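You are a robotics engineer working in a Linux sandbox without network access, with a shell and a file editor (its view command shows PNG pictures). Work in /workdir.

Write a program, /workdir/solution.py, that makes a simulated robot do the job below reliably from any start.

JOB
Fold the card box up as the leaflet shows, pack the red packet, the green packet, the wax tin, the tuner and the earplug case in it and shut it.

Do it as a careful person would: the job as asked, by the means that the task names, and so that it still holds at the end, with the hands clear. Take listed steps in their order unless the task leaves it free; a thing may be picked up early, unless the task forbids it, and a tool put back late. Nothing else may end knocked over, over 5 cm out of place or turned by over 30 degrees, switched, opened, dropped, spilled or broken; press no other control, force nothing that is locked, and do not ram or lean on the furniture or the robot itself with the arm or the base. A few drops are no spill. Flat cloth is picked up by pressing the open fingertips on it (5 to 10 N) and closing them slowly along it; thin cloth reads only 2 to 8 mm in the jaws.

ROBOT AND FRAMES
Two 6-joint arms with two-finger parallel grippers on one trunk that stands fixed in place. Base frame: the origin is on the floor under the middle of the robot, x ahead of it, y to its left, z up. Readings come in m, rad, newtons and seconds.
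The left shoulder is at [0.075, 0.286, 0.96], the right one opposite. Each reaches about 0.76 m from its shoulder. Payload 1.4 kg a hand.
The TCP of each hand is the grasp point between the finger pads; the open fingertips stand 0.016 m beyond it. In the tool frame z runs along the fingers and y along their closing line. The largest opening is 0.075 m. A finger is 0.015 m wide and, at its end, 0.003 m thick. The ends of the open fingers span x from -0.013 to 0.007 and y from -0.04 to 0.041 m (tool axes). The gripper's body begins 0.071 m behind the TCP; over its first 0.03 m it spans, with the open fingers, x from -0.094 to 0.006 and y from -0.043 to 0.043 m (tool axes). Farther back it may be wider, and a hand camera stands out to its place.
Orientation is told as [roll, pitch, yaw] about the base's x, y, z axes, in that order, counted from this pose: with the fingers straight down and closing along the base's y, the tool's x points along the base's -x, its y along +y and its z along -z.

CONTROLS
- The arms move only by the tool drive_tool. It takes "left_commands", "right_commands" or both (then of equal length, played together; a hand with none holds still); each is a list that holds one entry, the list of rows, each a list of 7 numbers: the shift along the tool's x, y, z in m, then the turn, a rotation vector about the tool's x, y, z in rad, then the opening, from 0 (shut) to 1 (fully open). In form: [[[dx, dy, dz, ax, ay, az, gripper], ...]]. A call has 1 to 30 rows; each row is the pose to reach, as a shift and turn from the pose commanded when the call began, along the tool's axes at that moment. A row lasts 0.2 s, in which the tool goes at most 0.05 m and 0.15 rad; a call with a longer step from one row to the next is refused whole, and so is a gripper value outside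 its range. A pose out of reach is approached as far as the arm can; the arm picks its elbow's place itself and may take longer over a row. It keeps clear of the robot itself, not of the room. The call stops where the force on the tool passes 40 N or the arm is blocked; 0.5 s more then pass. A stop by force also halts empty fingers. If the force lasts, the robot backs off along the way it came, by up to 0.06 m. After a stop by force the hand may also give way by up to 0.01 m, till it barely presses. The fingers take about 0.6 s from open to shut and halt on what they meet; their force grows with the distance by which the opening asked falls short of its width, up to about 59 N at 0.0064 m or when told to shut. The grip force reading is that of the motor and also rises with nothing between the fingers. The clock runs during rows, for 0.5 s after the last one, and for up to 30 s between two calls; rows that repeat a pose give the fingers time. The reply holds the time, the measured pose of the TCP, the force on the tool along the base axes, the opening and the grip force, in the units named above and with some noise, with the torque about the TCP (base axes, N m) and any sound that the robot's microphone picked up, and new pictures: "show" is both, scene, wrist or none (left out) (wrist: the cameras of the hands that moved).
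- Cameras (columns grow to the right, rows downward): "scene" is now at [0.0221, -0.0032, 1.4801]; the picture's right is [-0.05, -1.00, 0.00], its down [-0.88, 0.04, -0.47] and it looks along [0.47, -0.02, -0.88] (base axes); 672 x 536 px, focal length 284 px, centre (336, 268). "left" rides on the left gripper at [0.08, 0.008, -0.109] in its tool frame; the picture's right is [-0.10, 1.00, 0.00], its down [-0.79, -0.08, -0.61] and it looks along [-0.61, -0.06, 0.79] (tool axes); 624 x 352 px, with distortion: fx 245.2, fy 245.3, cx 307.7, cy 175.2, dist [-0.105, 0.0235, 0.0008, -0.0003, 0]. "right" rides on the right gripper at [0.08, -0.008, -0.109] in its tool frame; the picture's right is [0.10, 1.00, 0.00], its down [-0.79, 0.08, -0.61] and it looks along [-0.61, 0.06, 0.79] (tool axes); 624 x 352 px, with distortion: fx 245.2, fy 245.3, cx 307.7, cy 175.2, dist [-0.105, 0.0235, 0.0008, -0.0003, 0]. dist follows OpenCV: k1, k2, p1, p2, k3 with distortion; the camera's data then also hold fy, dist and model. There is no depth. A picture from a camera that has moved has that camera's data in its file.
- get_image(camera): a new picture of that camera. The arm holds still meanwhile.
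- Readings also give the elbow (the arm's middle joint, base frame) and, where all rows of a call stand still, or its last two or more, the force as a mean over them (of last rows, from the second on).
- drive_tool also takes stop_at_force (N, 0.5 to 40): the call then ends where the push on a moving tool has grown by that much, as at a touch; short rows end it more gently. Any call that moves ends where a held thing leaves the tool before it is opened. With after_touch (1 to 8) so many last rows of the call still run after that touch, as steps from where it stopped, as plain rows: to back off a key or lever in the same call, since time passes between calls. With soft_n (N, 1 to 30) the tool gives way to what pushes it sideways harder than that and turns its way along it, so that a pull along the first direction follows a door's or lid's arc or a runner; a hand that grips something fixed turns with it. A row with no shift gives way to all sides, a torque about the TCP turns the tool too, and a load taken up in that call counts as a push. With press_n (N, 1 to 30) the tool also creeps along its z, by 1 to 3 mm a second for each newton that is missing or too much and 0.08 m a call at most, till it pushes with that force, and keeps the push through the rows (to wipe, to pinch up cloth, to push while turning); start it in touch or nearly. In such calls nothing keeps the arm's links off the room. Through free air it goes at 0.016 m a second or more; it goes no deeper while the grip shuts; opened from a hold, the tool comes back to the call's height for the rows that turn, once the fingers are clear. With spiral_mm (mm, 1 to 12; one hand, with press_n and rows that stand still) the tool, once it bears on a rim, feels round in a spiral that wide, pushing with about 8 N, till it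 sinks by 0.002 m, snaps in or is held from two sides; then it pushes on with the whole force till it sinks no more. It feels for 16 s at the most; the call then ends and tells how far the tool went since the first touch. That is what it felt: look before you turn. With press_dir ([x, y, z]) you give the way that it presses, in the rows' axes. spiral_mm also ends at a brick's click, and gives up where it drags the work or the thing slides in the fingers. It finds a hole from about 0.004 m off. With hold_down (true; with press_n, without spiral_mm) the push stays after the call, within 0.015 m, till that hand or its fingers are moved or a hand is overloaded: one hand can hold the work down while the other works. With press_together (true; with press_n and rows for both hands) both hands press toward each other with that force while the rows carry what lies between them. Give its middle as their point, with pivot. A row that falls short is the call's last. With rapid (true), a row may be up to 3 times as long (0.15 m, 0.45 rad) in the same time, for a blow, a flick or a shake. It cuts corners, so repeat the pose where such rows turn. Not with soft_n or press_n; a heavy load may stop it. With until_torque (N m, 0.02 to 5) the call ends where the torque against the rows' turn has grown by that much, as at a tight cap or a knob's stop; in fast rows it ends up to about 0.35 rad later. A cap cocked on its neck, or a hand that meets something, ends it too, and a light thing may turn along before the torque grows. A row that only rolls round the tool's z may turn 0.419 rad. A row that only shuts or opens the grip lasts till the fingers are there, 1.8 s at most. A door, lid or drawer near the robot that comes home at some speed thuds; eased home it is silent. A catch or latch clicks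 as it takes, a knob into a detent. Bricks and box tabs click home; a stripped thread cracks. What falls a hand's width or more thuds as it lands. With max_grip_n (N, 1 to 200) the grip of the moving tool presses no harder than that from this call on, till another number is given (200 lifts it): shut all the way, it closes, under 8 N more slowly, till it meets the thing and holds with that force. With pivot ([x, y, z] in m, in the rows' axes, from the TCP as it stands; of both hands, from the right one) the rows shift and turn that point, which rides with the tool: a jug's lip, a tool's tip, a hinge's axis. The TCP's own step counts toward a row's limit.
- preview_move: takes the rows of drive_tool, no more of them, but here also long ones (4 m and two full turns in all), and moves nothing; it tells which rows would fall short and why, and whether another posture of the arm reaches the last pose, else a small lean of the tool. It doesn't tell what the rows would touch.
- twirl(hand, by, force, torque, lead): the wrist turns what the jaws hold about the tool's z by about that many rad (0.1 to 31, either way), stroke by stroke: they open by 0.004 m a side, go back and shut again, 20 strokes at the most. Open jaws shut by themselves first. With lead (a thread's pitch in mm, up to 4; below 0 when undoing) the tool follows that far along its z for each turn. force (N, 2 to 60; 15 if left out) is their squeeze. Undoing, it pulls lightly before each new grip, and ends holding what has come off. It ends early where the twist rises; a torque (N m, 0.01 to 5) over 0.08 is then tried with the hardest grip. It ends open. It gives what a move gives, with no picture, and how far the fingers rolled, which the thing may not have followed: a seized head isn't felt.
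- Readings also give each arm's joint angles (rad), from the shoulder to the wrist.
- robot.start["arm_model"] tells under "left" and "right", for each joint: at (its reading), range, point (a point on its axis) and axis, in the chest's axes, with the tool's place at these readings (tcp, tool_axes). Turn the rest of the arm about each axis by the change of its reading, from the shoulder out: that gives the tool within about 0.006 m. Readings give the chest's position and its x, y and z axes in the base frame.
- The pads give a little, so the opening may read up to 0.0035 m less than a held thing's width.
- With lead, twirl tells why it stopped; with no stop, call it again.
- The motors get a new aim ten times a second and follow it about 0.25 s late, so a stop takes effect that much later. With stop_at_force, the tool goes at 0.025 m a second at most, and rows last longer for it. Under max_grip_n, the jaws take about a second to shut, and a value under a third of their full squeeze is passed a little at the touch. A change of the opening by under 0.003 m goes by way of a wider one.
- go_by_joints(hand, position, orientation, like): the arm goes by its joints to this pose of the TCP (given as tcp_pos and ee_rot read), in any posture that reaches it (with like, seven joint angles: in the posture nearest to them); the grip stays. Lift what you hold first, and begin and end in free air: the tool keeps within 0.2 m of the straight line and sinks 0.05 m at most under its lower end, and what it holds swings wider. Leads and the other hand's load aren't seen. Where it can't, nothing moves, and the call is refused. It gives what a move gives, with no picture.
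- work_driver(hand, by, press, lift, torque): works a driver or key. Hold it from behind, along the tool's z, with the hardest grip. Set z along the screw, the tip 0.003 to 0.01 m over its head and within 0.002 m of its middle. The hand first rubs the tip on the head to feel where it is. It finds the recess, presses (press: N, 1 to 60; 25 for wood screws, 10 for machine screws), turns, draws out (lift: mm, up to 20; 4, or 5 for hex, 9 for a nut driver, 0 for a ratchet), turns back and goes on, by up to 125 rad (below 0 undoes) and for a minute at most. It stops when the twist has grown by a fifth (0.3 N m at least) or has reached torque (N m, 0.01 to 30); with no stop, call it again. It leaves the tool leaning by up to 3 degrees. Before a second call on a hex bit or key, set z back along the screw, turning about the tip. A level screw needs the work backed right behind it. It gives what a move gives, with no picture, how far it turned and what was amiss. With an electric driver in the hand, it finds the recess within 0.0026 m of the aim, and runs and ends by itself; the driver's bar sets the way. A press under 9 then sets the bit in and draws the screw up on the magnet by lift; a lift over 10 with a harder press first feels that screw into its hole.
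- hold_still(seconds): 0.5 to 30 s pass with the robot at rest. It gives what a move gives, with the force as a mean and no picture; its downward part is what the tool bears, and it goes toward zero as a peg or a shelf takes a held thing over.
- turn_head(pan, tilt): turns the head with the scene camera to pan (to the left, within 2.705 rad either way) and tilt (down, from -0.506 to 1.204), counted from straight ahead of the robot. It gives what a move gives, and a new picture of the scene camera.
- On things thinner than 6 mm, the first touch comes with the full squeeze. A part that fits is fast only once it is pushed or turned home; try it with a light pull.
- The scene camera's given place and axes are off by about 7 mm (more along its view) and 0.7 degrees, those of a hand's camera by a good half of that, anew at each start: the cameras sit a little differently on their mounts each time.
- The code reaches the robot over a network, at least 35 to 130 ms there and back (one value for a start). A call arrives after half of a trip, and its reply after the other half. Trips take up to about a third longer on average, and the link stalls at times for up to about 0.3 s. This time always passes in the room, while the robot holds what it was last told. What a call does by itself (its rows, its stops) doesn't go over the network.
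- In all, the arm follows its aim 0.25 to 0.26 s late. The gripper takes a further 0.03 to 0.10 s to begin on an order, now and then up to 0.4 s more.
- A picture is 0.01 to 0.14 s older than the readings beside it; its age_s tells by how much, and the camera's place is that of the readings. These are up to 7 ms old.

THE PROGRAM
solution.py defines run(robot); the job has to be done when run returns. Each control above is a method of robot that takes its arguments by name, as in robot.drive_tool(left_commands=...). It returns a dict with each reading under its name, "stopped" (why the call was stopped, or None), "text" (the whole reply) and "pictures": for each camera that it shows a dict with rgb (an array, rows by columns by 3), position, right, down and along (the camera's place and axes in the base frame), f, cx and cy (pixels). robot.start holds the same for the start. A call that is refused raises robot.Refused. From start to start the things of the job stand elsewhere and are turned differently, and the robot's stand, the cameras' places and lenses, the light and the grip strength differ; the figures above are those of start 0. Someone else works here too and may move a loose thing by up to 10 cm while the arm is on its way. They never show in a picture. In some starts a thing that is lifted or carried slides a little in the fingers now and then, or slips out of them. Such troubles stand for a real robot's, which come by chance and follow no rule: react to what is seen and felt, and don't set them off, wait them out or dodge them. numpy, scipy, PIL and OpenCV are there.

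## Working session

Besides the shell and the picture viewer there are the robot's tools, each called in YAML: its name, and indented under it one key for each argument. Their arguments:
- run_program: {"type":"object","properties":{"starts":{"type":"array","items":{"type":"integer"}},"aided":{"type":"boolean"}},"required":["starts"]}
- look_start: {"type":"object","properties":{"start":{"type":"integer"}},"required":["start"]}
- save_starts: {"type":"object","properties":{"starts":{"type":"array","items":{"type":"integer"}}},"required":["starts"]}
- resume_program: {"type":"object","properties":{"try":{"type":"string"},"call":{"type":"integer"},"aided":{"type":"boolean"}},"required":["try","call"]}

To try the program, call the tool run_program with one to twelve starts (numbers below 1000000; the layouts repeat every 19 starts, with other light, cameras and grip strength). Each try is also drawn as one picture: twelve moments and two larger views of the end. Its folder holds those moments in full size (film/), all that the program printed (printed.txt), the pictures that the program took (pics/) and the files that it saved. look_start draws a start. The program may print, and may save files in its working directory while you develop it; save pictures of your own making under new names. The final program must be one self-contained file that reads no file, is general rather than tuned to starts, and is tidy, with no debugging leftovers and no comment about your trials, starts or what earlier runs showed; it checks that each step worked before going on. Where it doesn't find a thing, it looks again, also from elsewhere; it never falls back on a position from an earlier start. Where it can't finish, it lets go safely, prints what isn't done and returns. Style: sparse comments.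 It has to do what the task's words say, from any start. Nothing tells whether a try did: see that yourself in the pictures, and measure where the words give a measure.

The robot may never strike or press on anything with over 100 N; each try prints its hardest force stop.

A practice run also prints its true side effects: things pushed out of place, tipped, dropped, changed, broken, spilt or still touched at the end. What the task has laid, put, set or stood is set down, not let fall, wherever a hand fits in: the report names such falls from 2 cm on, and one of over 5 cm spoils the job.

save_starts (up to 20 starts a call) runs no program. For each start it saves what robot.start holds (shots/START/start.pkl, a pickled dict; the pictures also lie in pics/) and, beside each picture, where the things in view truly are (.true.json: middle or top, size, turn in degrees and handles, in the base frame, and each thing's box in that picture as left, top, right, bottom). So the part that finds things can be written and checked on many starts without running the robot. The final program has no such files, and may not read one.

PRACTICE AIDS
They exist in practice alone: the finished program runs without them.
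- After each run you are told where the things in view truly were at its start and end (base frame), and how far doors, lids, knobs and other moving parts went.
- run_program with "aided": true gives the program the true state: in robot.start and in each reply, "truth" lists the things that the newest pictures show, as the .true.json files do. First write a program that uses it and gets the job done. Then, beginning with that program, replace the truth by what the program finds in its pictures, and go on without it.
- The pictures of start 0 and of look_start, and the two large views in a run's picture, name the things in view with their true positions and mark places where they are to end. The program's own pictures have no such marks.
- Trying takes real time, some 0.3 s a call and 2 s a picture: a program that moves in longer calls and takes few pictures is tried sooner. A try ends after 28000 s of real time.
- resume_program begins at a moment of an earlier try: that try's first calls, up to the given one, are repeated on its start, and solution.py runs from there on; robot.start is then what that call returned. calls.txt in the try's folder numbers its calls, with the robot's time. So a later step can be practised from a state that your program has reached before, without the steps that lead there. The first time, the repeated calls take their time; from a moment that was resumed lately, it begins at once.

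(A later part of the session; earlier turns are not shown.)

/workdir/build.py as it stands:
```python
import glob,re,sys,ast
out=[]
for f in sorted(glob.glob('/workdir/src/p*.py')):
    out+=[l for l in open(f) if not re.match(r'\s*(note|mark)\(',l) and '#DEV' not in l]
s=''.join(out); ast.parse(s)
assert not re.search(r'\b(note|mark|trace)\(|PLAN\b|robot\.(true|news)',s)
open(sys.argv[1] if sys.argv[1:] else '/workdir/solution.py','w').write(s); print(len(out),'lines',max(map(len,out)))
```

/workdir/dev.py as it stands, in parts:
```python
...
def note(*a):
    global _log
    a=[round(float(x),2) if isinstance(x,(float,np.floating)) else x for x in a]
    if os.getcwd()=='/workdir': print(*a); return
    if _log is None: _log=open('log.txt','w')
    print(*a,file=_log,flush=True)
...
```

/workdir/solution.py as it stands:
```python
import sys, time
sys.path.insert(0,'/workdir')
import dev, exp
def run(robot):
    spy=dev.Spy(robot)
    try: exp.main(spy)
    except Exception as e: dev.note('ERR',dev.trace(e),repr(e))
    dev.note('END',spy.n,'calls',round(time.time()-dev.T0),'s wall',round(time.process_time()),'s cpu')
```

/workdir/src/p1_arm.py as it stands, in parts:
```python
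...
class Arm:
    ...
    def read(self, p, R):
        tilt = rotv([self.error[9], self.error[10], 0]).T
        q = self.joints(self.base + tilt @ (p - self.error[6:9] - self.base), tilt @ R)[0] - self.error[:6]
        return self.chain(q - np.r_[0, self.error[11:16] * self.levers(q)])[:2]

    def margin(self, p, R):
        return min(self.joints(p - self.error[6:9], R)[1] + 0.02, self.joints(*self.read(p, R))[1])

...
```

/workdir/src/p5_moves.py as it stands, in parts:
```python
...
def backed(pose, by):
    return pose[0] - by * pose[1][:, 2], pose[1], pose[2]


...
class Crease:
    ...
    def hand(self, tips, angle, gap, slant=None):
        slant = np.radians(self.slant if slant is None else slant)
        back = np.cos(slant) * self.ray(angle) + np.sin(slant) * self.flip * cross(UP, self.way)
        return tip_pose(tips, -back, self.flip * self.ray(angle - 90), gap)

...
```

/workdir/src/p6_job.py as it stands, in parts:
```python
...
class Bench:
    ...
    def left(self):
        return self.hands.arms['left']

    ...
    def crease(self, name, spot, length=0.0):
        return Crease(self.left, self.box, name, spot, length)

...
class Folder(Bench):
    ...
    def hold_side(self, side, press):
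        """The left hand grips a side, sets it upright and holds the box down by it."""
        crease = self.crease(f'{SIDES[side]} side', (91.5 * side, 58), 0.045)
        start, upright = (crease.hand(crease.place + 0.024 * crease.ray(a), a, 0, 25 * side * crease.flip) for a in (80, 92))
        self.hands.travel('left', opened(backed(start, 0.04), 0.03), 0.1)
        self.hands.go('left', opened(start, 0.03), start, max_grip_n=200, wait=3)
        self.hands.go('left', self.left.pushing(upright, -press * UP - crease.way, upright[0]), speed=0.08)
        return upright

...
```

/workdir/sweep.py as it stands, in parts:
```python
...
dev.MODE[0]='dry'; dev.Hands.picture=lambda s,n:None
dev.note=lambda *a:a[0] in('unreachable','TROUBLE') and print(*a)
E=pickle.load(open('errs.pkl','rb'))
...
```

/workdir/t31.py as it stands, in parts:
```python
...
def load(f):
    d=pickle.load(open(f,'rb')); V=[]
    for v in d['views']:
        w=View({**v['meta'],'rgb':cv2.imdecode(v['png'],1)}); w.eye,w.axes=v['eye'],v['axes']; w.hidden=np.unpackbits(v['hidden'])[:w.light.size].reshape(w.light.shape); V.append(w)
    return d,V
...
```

```bash
cd /workdir && python - <<'E'
s=open('src/p6_job.py').read()
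old="""        start, upright = (crease.hand(crease.place + 0.024 * crease.ray(a), a, 0, 25 * side * crease.flip) for a in (80, 92))
"""
new="""        *leaning, upright = (crease.hand(crease.place + 0.024 * crease.ray(a), a, 0, 25 * side * crease.flip) for a in range(80, 93, 2))
        start = max(leaning, key=lambda pose: min(0.04, self.left.margin(*backed(pose, 0.04)[:2])))
        note(' side lean', 80 + 2 * [p is start for p in leaning].index(True), [round(self.left.margin(*backed(p, 0.04)[:2]), 3) for p in leaning])
"""
assert old in s
open('src/p6_job.py','w').write(s.replace(old,new))
E
sed -i "s/a\[0\] in('unreachable','TROUBLE')/a[0] in('unreachable','TROUBLE',' side lean')/" sweep.py
time python sweep.py 2 d-8 d-11 4 16 d8
```

```text
4:  side lean 80 np.float64(0.7) np.float64(0.731) np.float64(0.763) np.float64(0.796) np.float64(0.83) np.float64(0.818) |  side lean 80 np.float64(0.148) np.float64(0.224) np.float64(0.294) np.float64(0.361) np.float64(0.426) np.float64(0.488) | ok 372
2:  side lean 80 np.float64(0.704) np.float64(0.735) np.float64(0.767) np.float64(0.757) np.float64(0.721) np.float64(0.685) |  side lean 82 np.float64(0.011) np.float64(0.086) np.float64(0.157) np.float64(0.224) np.float64(0.288) np.float64(0.351) | ok 372
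16:  side lean 80 np.float64(0.71) np.float64(0.742) np.float64(0.774) np.float64(0.806) np.float64(0.776) np.float64(0.74) |  side lean 80 np.float64(0.067) np.float64(0.142) np.float64(0.213) np.float64(0.28) np.float64(0.344) np.float64(0.406) | ok 372
d-11: ROOM -0.003 left 3 roll_front:340 lift_flap:131 |  side lean 80 np.float64(0.699) np.float64(0.731) np.float64(0.748) np.float64(0.712) np.float64(0.676) np.float64(0.64) |  side lean 82 np.float64(-0.035) np.float64(0.04) np.float64(0.111) np.float64(0.178) np.float64(0.242) np.float64(0.305) | ROOM -0.001 left 3 fold_flap:179 let_go:160 | ROOM -0.001 left 0 fold_flap:180 watch:49 | unreachable (12 14 array(323.2 448.  785.3) array(-43.8  56.7  83.4  75.5  51.2 -57.1)) | TROUBLE the left hand cannot reach <lambda>:480 raise_back:429 stand_lid:407 | folding the back: the left hand cannot reach | DRY ERR fold_up:493 fold:479 achieve:38 Failure(folding the back)
d-8:  side lean 80 np.float64(0.7) np.float64(0.731) np.float64(0.763) np.float64(0.764) np.float64(0.728) np.float64(0.692) |  side lean 82 np.float64(0.017) np.float64(0.093) np.float64(0.163) np.float64(0.23) np.float64(0.295) np.float64(0.357) | ok 372
d8:  side lean 80 np.float64(0.709) np.float64(0.74) np.float64(0.772) np.float64(0.805) np.float64(0.838) np.float64(0.809) |  side lean 80 np.float64(0.15) np.float64(0.225) np.float64(0.295) np.float64(0.362) np.float64(0.426) np.float64(0.488) | ok 374
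real	0m31.140s
user	0m57.490s
sys	0m0.159s
```

```bash
cd /workdir && sed -i 's/start = max(leaning, key=lambda pose: min(0.04, /start = max(leaning, key=lambda pose: min(0.1, /' src/p6_job.py && sed -i "/note(' side lean'/d" src/p6_job.py && python - <<'E'
import pickle,numpy as np
E=pickle.load(open('errs.pkl','rb'))
np.set_printoptions(precision=1,suppress=True,linewidth=200)
for k in sorted(E): print(k,np.degrees(E[k][0][:6]),np.degrees(E[k][1][:6]))
E
cat src/p7_goods.py src/p8_main.py
```

```text
0 [ 0.1 -0.1  1.2  0.9 -1.1 -0.7] [-0.1  0.8 -1.2 -0.8  1.2  3. ]
1 [ 0.5 -0.5  0.3 -0.5  0.6  1.7] [-0.8  0.5  0.3  0.7 -1.7  1.6]
2 [ 0.7 -0.5  0.2 -8.3 -0.5  3.4] [-1.2  0.3 -0.8 -0.2 -0.5 -1.4]
3 [-0.5  0.4  0.3 -0.8 -1.8  1.9] [ 0.3  0.4 -0.2 -1.2  1.1 -0.3]
4 [-0.1  0.4 -0.2  0.1  0.6 -1.2] [ 0.6  0.6 -0.2 -4.6  0.7  1.7]
5 [ 0.6 -0.3  0.6  1.8  1.7 -1.1] [-0.2  0.2  0.6  1.1 -0.4  0.9]
6 [-0.5  0.1  1.   3.1  0.7  0.5] [-0.2  0.2 -0.6  5.6 -1.3 -0.1]
7 [-0.4  0.3  0.1  1.1  0.1 -2.6] [-0.3  0.6  0.1  1.7 -2.5  3.9]
8 [-0.3  0.1  0.3  3.  -1.7 -0.8] [-0.1  1.2 -0.8 -5.7 -0.1 -1.5]
9 [-0.1 -0.4  0.8  0.2 -0.7  1.7] [-0.6  0.6 -0.2  1.6 -1.9 -1.6]
10 [-0.6  0.3  0.3  0.6 -0.6 -1.5] [0.5 0.  0.1 3.5 0.2 1.5]
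11 [ 0.7 -0.3  0.3 -1.2  1.7  0.6] [-0.3  0.6  0.3  1.1  0.3 -1. ]
12 [-1.   0.5  0.7 -0.9  0.2 -1.8] [ 0.3  0.5  0.2  0.2 -0.7 -3.9]
13 [ 0.2 -0.1  0.4  1.2  0.6 -0.7] [-0.3  0.8  0.4  1.  -0.6 -2.9]
14 [ 0.1 -0.1  0.8  1.9  1.4  3.3] [ 0.4  0.7  0.5  3.6 -0.6 -3.7]
15 [ 1.4  0.4  0.3 -1.3  3.1  0.1] [-0.2  0.4  0.  -0.5  1.2  3.5]
16 [-0.2 -0.1  0.6 -5.   1.2  7.3] [ 0.3  0.4 -0.4 -3.4  0.1  0.5]
17 [-0.3  0.4  0.3 -2.7  0.8 -1.8] [ 0.3  0.2  0.3 -1.   0.2  3.7]
18 [-1.   0.4 -0.  -0.3 -3.2  2.6] [ 0.1  0.7 -0.2 -4.7  1.  -0.7]


# length and width of each thing to pack, and its place in the box (mm)
GOODS = {'red packet': ((56, 40), (-40, 30)), 'green packet': ((50, 34), (36, 32)), 'wax tin': ((44, 44), (2, -28)),
         'tuner': ((48, 30), (54, -27)), 'earplug case': ((40, 40), (-53, -30))}
TALL, FOOT = 0.019, TABLE + 0.004


class Thing:
    """One of the goods, lying flat."""

    def __init__(self, name, place, yaw, score=0.0):
        self.name, self.place, self.yaw, self.score = name, vec(*place[:2], FOOT), yaw, score
        self.size, self.round = vec(*GOODS[name][0]) / 1000, name == 'wax tin'

    def outline(self, height=TALL):
        a = np.linspace(0, 2 * np.pi, 32, endpoint=False)
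        ring = np.c_[np.cos(a), np.sin(a)]
        ring /= np.linalg.norm(ring, 2 if self.round else 10, axis=1, keepdims=True)
        return self.place + height * UP + (ring * self.size / 2) @ rz(self.yaw)[:, :2].T

    def grip(self, heading, lean, gap):
        R = rz(heading) @ ry(-lean) @ DOWN
        return self.place + (0.0045 + 0.0001 * lean) * UP - FINGERTIP * R[:, 2], R, gap

    def lies_in(self, box):
        x, y, _ = ((self.outline() - box.at(0, 2, 0)) @ rz(box['yaw'])).T
        return np.abs(x).max() < 0.088 and np.abs(y).max() < 0.071


def slot(box, name):
    return Thing(name, box.at(*GOODS[name][1], 0), box['yaw'])


def table_colour(view):
    grid = np.mgrid[0.3:0.7:0.01, -0.5:0.5:0.01, TABLE:TABLE + 1].reshape(3, -1).T
    pixels = view.project(grid)
    return np.median(sample(view.rgb, pixels)[view.sees(pixels)], 0)


def likeness(view, grey, name):
    """How much of a thing's colour each pixel has, and the levels that may part it from its surroundings."""
    r, g, b = np.moveaxis(np.log((view.rgb + 10) / (grey + 10)), 2, 0)
    return {'red packet': (r - g - np.maximum(0, g - b), (0.05, 0.2, 0.35)),
            'green packet': (g - r + np.minimum(0.15, g - b) + np.minimum(0, g + 0.45) / 2, (0.05, 0.15, 0.3)),
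            'wax tin': (g - b - np.maximum(0, np.abs(r - g - 0.12) - 0.08), (0.3, 0.45, 0.6)),
            'tuner': (-np.maximum(r, b) - np.maximum(0, r - b), np.arange(0.25, 1.1, 0.1)),
            'earplug case': (np.minimum(r, b) - np.abs(r - g) - np.maximum(0, r - b), (-0.3, -0.15, 0, 0.15, 0.3))}[name]


def find_tray(view):
    low = vec(0.2, -0.6)
    blue = cv2.blur(view.plan(np.where(view.hidden > 0, -0.1, -view.brown), low, (0.8, 0.3), 0.01, TABLE), (15, 15))
    return low + 0.01 * vec(*cv2.minMaxLoc(blue)[3][::-1])


def stencils(eye, thing, step, half):
    """Weights for a plan view: for the thing's colour, against that colour round it, and for its edges."""
    masks = np.zeros((2, 2 * half + 1, 2 * half + 1), np.float32)
    for mask, heights in zip(masks, ([TALL], [TALL, 0])):
        rays = np.vstack([thing.outline(height) for height in heights]) - eye
        corners = (eye + rays * (FOOT + TALL - eye[2]) / rays[:, 2:] - thing.place)[:, 1::-1]
        cv2.fillConvexPoly(mask, cv2.convexHull(np.int32((corners / step + half) * 16)), 1, shift=4)
    ring = cv2.dilate(masks[1], np.ones((13, 13))) - masks[1]
    v, u = np.gradient(cv2.GaussianBlur(masks.sum(0), (0, 0), 0.9))
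    slope = np.hypot(u, v) + 1e-9
    if thing.name == 'tuner':
        # Its display may glare, so its rim and sides count most.
        masks[0] -= 0.8 * (cv2.distanceTransform(np.uint8(masks[0]), cv2.DIST_L2, 3) * step > 0.005)
    return masks[0] / masks[0].sum() - 1.5 * ring / ring.sum(), np.dstack([u * u - v * v, 2 * u * v]) / slope[..., None] / slope.sum()


def match_thing(view, colour, levels, thing, reach, step, turn, by_edges):
    """For each place within reach of a thing: that place, how well the thing fits there, and at which yaw."""
    half, yaws, scores = int(0.066 / step), np.arange(0, 1 if thing.round else 180, turn), []
    low = thing.place[:2] - reach - half * step
    plan, shade = (view.plan(image, low, 2 * thing.place[:2] - low, step, FOOT + TALL) for image in (colour, view.shade))
    field = edge_field(shade) * np.isfinite(plan)[..., None]
    plans = [np.float32(np.nan_to_num(np.clip(0.5 + 6 * (plan - level), 0, 1), nan=0.4)) for level in levels]
    for yaw in yaws:
        area, edges = stencils(view.eye, Thing(thing.name, thing.place, yaw), step, half)
        scores.append(np.max([cv2.matchTemplate(plan, area, cv2.TM_CCORR) for plan in plans], 0)
                      + by_edges * cv2.matchTemplate(field, edges, cv2.TM_CCORR))
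    return low + step * (np.moveaxis(np.indices(scores[0].shape), 0, -1) + half), np.max(scores, 0), yaws[np.argmax(scores, 0)]


def nearest(places, spots):
    return np.min([np.linalg.norm(places - spot[:2], axis=-1) for spot in (vec(9, 9), *spots)], 0)


def find_thing(view, grey, thing, reach, likely, occupied=()):
    """Seek a thing by colour and shape within reach of its place, first of all near the likely spots."""
    colour, levels = likeness(view, grey, thing.name)
    colour[view.hidden > 0] = colour[[0, -1]] = colour[:, [0, -1]] = np.nan
    places, scores, _ = match_thing(view, colour, levels, thing, reach, 0.003, 20, 0.7)
    handicap = np.interp(nearest(places, likely), (0.09, 0.35), (0, 0.35))
    scores, found = (scores - handicap) * (nearest(places, occupied) > 0.022), []
    while len(found) < 4 and scores.max() > 0.3:
        rough = np.unravel_index(scores.argmax(), scores.shape)
        near, fits, yaws = match_thing(view, colour, levels, Thing(thing.name, places[rough], 0), 0.026, 0.001, 4, 2)
        fits *= nearest(near, occupied) > 0.022
        fine = np.unravel_index(fits.argmax(), fits.shape)
        found.append(Thing(thing.name, near[fine], yaws[fine], fits[fine] - handicap[rough]))
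        scores[(np.linalg.norm(places - places[rough], axis=2) < 0.035) | (scores < scores[rough] - 0.35)] = 0
    return max((thing for thing in found if thing.score > 0.6), key=lambda thing: thing.score, default=None)


def clearance(arm, pose, tops):
    """How far a hand that comes down to a pose stays from things with these top edges."""
    p, R, gap = pose
    fingers = np.array([[x, s * (gap / 2 + 0.003 + 0.2 * up), FINGERTIP - up] for up in np.arange(0, 0.062, 0.005)
                        for x in np.linspace(0.006, -0.007 - 0.85 * up, 4) for s in (1, -1)])
    parts = np.vstack([np.c_[fingers @ R.T + p, np.zeros(len(fingers))], arm.spheres(*pose)[[2, 4, 6, 9, 11, 13, 17]]])
    off = parts[:, None, :3] - tops
    off[..., 2] = np.maximum(0, off[..., 2])
    return (np.linalg.norm(off, axis=2).min(1) - parts[:, 3]).min()


def box_tops(box):
    frames = ((box.frame(name), e[:, :3]) for name, e in EDGES.items())
    points = np.vstack([points @ R.T + p for (p, R), points in frames])
    return points[points[:, 2] > TABLE + 0.025]


def carrying_path(arm, box, thing, goal, pick, put):
    """Hand poses from one grip to the other, low over the table and just over the box's walls."""
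    ends = [vec(*at.place[:2], wrap(heading - arm.bearing(at.place)), lean) for at, (heading, lean) in ((thing, pick), (goal, put))]
    path = []
    for t in np.linspace(0, 1, 13):
        x, y, turn, lean = ends[0] + t * (ends[1] - ends[0])
        at = Thing(thing.name, (x + max(0, 0.38 - x) * np.sin(np.pi * t) * min(1, abs(ends[1][1] - ends[0][1]) / 0.2), y), 0)
        outside = (np.abs((at.place - box.at(0, 0, 0)) @ rz(box['yaw']))[:2] - [0.093, 0.073]).max()
        path.append(raised(at.grip(arm.bearing(at.place) + turn, lean, 0), np.interp(outside, (0.06, 0.1), (0.057, 0.034))))
    return path


def plan_packing(arm, box, thing, others, closing):
    """Choose a grip, with its closing line near the given one if any, a carrying path and the pose to let go in."""
    goal = slot(box, thing.name)
    tops = np.vstack([box_tops(box), *(other.outline() for other in others)])

    @functools.cache
    def merit(at, turn, lean, gap):
        pose = at.grip(at.yaw + turn, lean, gap)
        ease = min(arm.ease(pose), arm.ease(raised(pose, 0.06)))
        return -9 if ease < 0 else min(ease, clearance(arm, pose, tops) / 0.005)
    options = []
    for turn, to, lean, less in itertools.product(range(0, 360, 30 if thing.round else 90), (0, 90), range(0, 51, 5), range(0, 21, 5)):
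        width = thing.size[int(turn % 180 == 0)]
        if less <= lean:
            merits = merit(thing, turn, lean, width + 0.016), merit(goal, to, lean - less, width + 0.007)
            cost = 0.003 * lean + 0.02 * less + 30 * (width - thing.size[1]) + 0.3 * (to == 0)
            options.append((min(merits) + 0.2 * max(merits) - cost + 0.2 * rz(thing.yaw + turn)[:, 1] @ closing,
                            width, (thing.yaw + turn, lean), (goal.yaw + to, lean - less)))
    for score, width, pick, put in sorted(options, reverse=True)[:40]:
        path = [thing.grip(*pick, width + 0.016), *carrying_path(arm, box, thing, goal, pick, put), goal.grip(*put, width + 0.007)]
        if min(map(arm.ease, path)) > 0:
            PLAN[:] = [round(float(score), 2), float(width), *np.round([wrap(pick[0] - arm.bearing(thing.place)), pick[1], *put]).tolist()]  #DEV
            return path[0], path[1:-1], path[-1]
    raise Trouble(f'the {thing.name} is out of reach')


def plainly_seen(things):
    return [thing for thing in things if thing and thing.score > 1.15]


class Job(Folder):
    """The whole job: folding, packing and shutting."""

    def __init__(self, robot):
        super().__init__(robot)
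        self.goods, self.grey, self.taken, self.packed = {}, {}, set(), set()

    def prepare(self):
        self.find_flat()
        self.learn_arm('left')
        self.lay_blank()
        self.learn_arm('right')

    def seek(self, camera, things, reach):
        view = self.hands.picture(camera)
        if camera not in self.grey:
            self.grey[camera] = table_colour(view)
        known = {} if camera == 'scene' else dict(self.goods)
        for thing in things:
            likely = [find_tray(view) if camera == 'scene' else thing.place] + [self.box.place] * (thing.name in self.taken)
            occupied = [other.place for other in plainly_seen(known.values()) if other.name != thing.name]
            known[thing.name] = find_thing(view, self.grey[camera], thing, reach, likely, occupied)
        return [known[thing.name] for thing in things]

    def record(self, name, thing):
        """A thing counts as packed at its own place in the box, or after many attempts anywhere in it."""
        self.goods[name] = thing
        self.packed.discard(name)
        if thing and name in self.taken:
            astray = np.linalg.norm(thing.place - slot(self.box, name).place)
            if astray < 0.018 or self.further[name] > 4 and thing.lies_in(self.box):
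                self.packed.add(name)

    def find_goods(self):
        """Find the goods with the head's camera; the right hand's camera looks round for any that it misses."""
        self.hands.park('right', aside=True)
        for name, thing in zip(GOODS, self.seek('scene', [Thing(name, (0.48, -0.12), 0) for name in GOODS], vec(0.28, 0.42))):
            # The walls hide packed things in part, so only a plain sighting counts for those.
            if name not in self.packed or plainly_seen([thing]):
                self.record(name, thing)
        for place in (self.box.at(0, -30, 0), (0.45, -0.08), (0.52, -0.3), (0.35, -0.2)):
            missing = [Thing(name, place, 0) for name in GOODS if not self.goods[name]]
            if missing:
                note('missing', [thing.name for thing in missing])
                with contextlib.suppress(Trouble):
                    self.hands.travel('right', raised(missing[0].grip(self.right.bearing(place), 25, OPENING), 0.12), 0.14, wait=2)
                    for thing in filter(None, self.seek('right', missing, 0.17)):
                        self.record(thing.name, thing)

    def approach(self, name):
        """Bring the right hand over a thing, following it with that hand's camera; returns the plan for it."""
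        hands, thing = self.hands, self.goods[name]
        others, beside = [other for other in self.goods.values() if other not in (None, thing)], []
        for looks in range(5):
            if thing is None or looks and thing.score < 1.1 - 0.1 * self.further[name]:
                raise Trouble('it is not to be seen')
            p, R, _ = hands.aim('right')
            grip, path, put = plan_packing(self.right, self.box, thing, others + plainly_seen(beside), R[:, 1] * looks)
            note(' ', name[:5], thing.score, thing.place[:2] * 1e3, thing.yaw, PLAN)
            above = opened(raised(grip, 0.055), OPENING)
            if np.linalg.norm(above[0] - p) < 0.025 and np.linalg.norm(rotvec(R.T @ above[1])) < 0.6:
                return grip, path, put
            hands.travel('right', above, wait=2)
            thing, *beside = self.seek('right', [thing, *(other for other in others if other.name not in self.packed)], 0.12)
        raise Trouble('it does not stay in one place')

    def pack(self, name):
        """Take one thing with the right hand and set it down in the box."""
        self.further[name] += 1
        hands, (grip, path, put) = self.hands, self.approach(name)
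        hands.go('right', raised(grip, 0.05))
        hands.settle('right', raised(grip, 0.02), 0.002)
        hands.go('right', opened(hands.settle('right', grip, 0.002), 0), max_grip_n=25, wait=6)
        note('  grip', hands.gap('right') * 1e3, hands.squeeze('right'), (hands.pose('right')[0] - grip[0]) * 1e3)
        width = hands.gap('right')
        if width < 0.012 or self.further[name] < 4 and abs(width - grip[2] + 0.017) > 0.005:
            raise Trouble('it is not between the fingers')
        self.taken.add(name)
        hands.settle('right', path[0], 0.004, carrying=True)
        hands.go('right', *path[1:], speed=0.07, wait=1, carrying=True)
        hands.settle('right', opened(raised(put, 0.021), 0), 0.002, carrying=True)
        down = hands.settle('right', opened(raised(put, -0.001), 0), 0.003, carrying=True)
        note('  put', hands.gap('right') * 1e3, (hands.pose('right')[0] - put[0]) * 1e3)
        if hands.gap('right') < width - 0.008:
            raise Trouble('it slipped out of the fingers')
        laid = Thing(name, slot(self.box, name).place + hands.pose('right')[0] - put[0], self.box['yaw'])
        hands.go('right', opened(down, put[2]), wait=4)
        hands.go('right', raised(put, 0.02), raised(put, 0.06), speed=0.08)
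        self.look({})
        self.record(name, laid)
        self.find_goods()

    def recover(self):
        super().recover()
        if self.goods and not self.working:
            self.find_goods()

    def fill(self):
        self.find_goods()
        for name in [*GOODS] * 2:
            self.achieve(f'packing the {name}', [], lambda: name in self.packed, lambda: self.pack(name))

    def close(self):
        self.achieve('shutting the lid', ['back', 'lid', 'flap'], lambda: self.box['back'] + self.box['lid'] > 174, self.shut, 4)


def run(robot):
    job = Job(robot)
    stages = {'laying out the blank': job.prepare, 'folding the box up': job.fold_up, 'packing': job.fill, 'shutting': job.close}
    try:
        for name, stage in list(stages.items()):
            stage()
            del stages[name]
        print('The box is folded, packed and shut.')
    except Exception as reason:
        job.hands.withdraw()
        print(f"Gave up at: {reason}. Not done: {', '.join(stages)}.")
```

```bash
cd /workdir && python sweep.py 2 16 d-8 4 && python build.py && cp solution.py good/v4.py && python -c "import solution" && grep -n "hold_side" -A8 solution.py | head -14
```

```text
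4: ok 372
2: ok 372
16: ok 372
d-8: ok 372
1712 lines 150
1251:    def hold_side(self, side, press):
1252-        """The left hand grips a side, sets it upright and holds the box down by it."""
1253-        crease = self.crease(f'{SIDES[side]} side', (91.5 * side, 58), 0.045)
1254-        *leaning, upright = (crease.hand(crease.place + 0.024 * crease.ray(a), a, 0, 25 * side * crease.flip) for a in range(80, 93, 2))
1255-        start = max(leaning, key=lambda pose: min(0.1, self.left.margin(*backed(pose, 0.04)[:2])))
1256-        self.hands.travel('left', opened(backed(start, 0.04), 0.03), 0.1)
1257-        self.hands.go('left', opened(start, 0.03), start, max_grip_n=200, wait=3)
1258-        self.hands.go('left', self.left.pushing(upright, -press * UP - crease.way, upright[0]), speed=0.08)
1259-        return upright
--
1314:        hands.go('left', self.hold_side(-1, 0))
1315-        self.let_go('left')
1316:        held = self.hold_side(1, 8)
1317-        lean(rolling(90, 30, 76), 2, 4)
```

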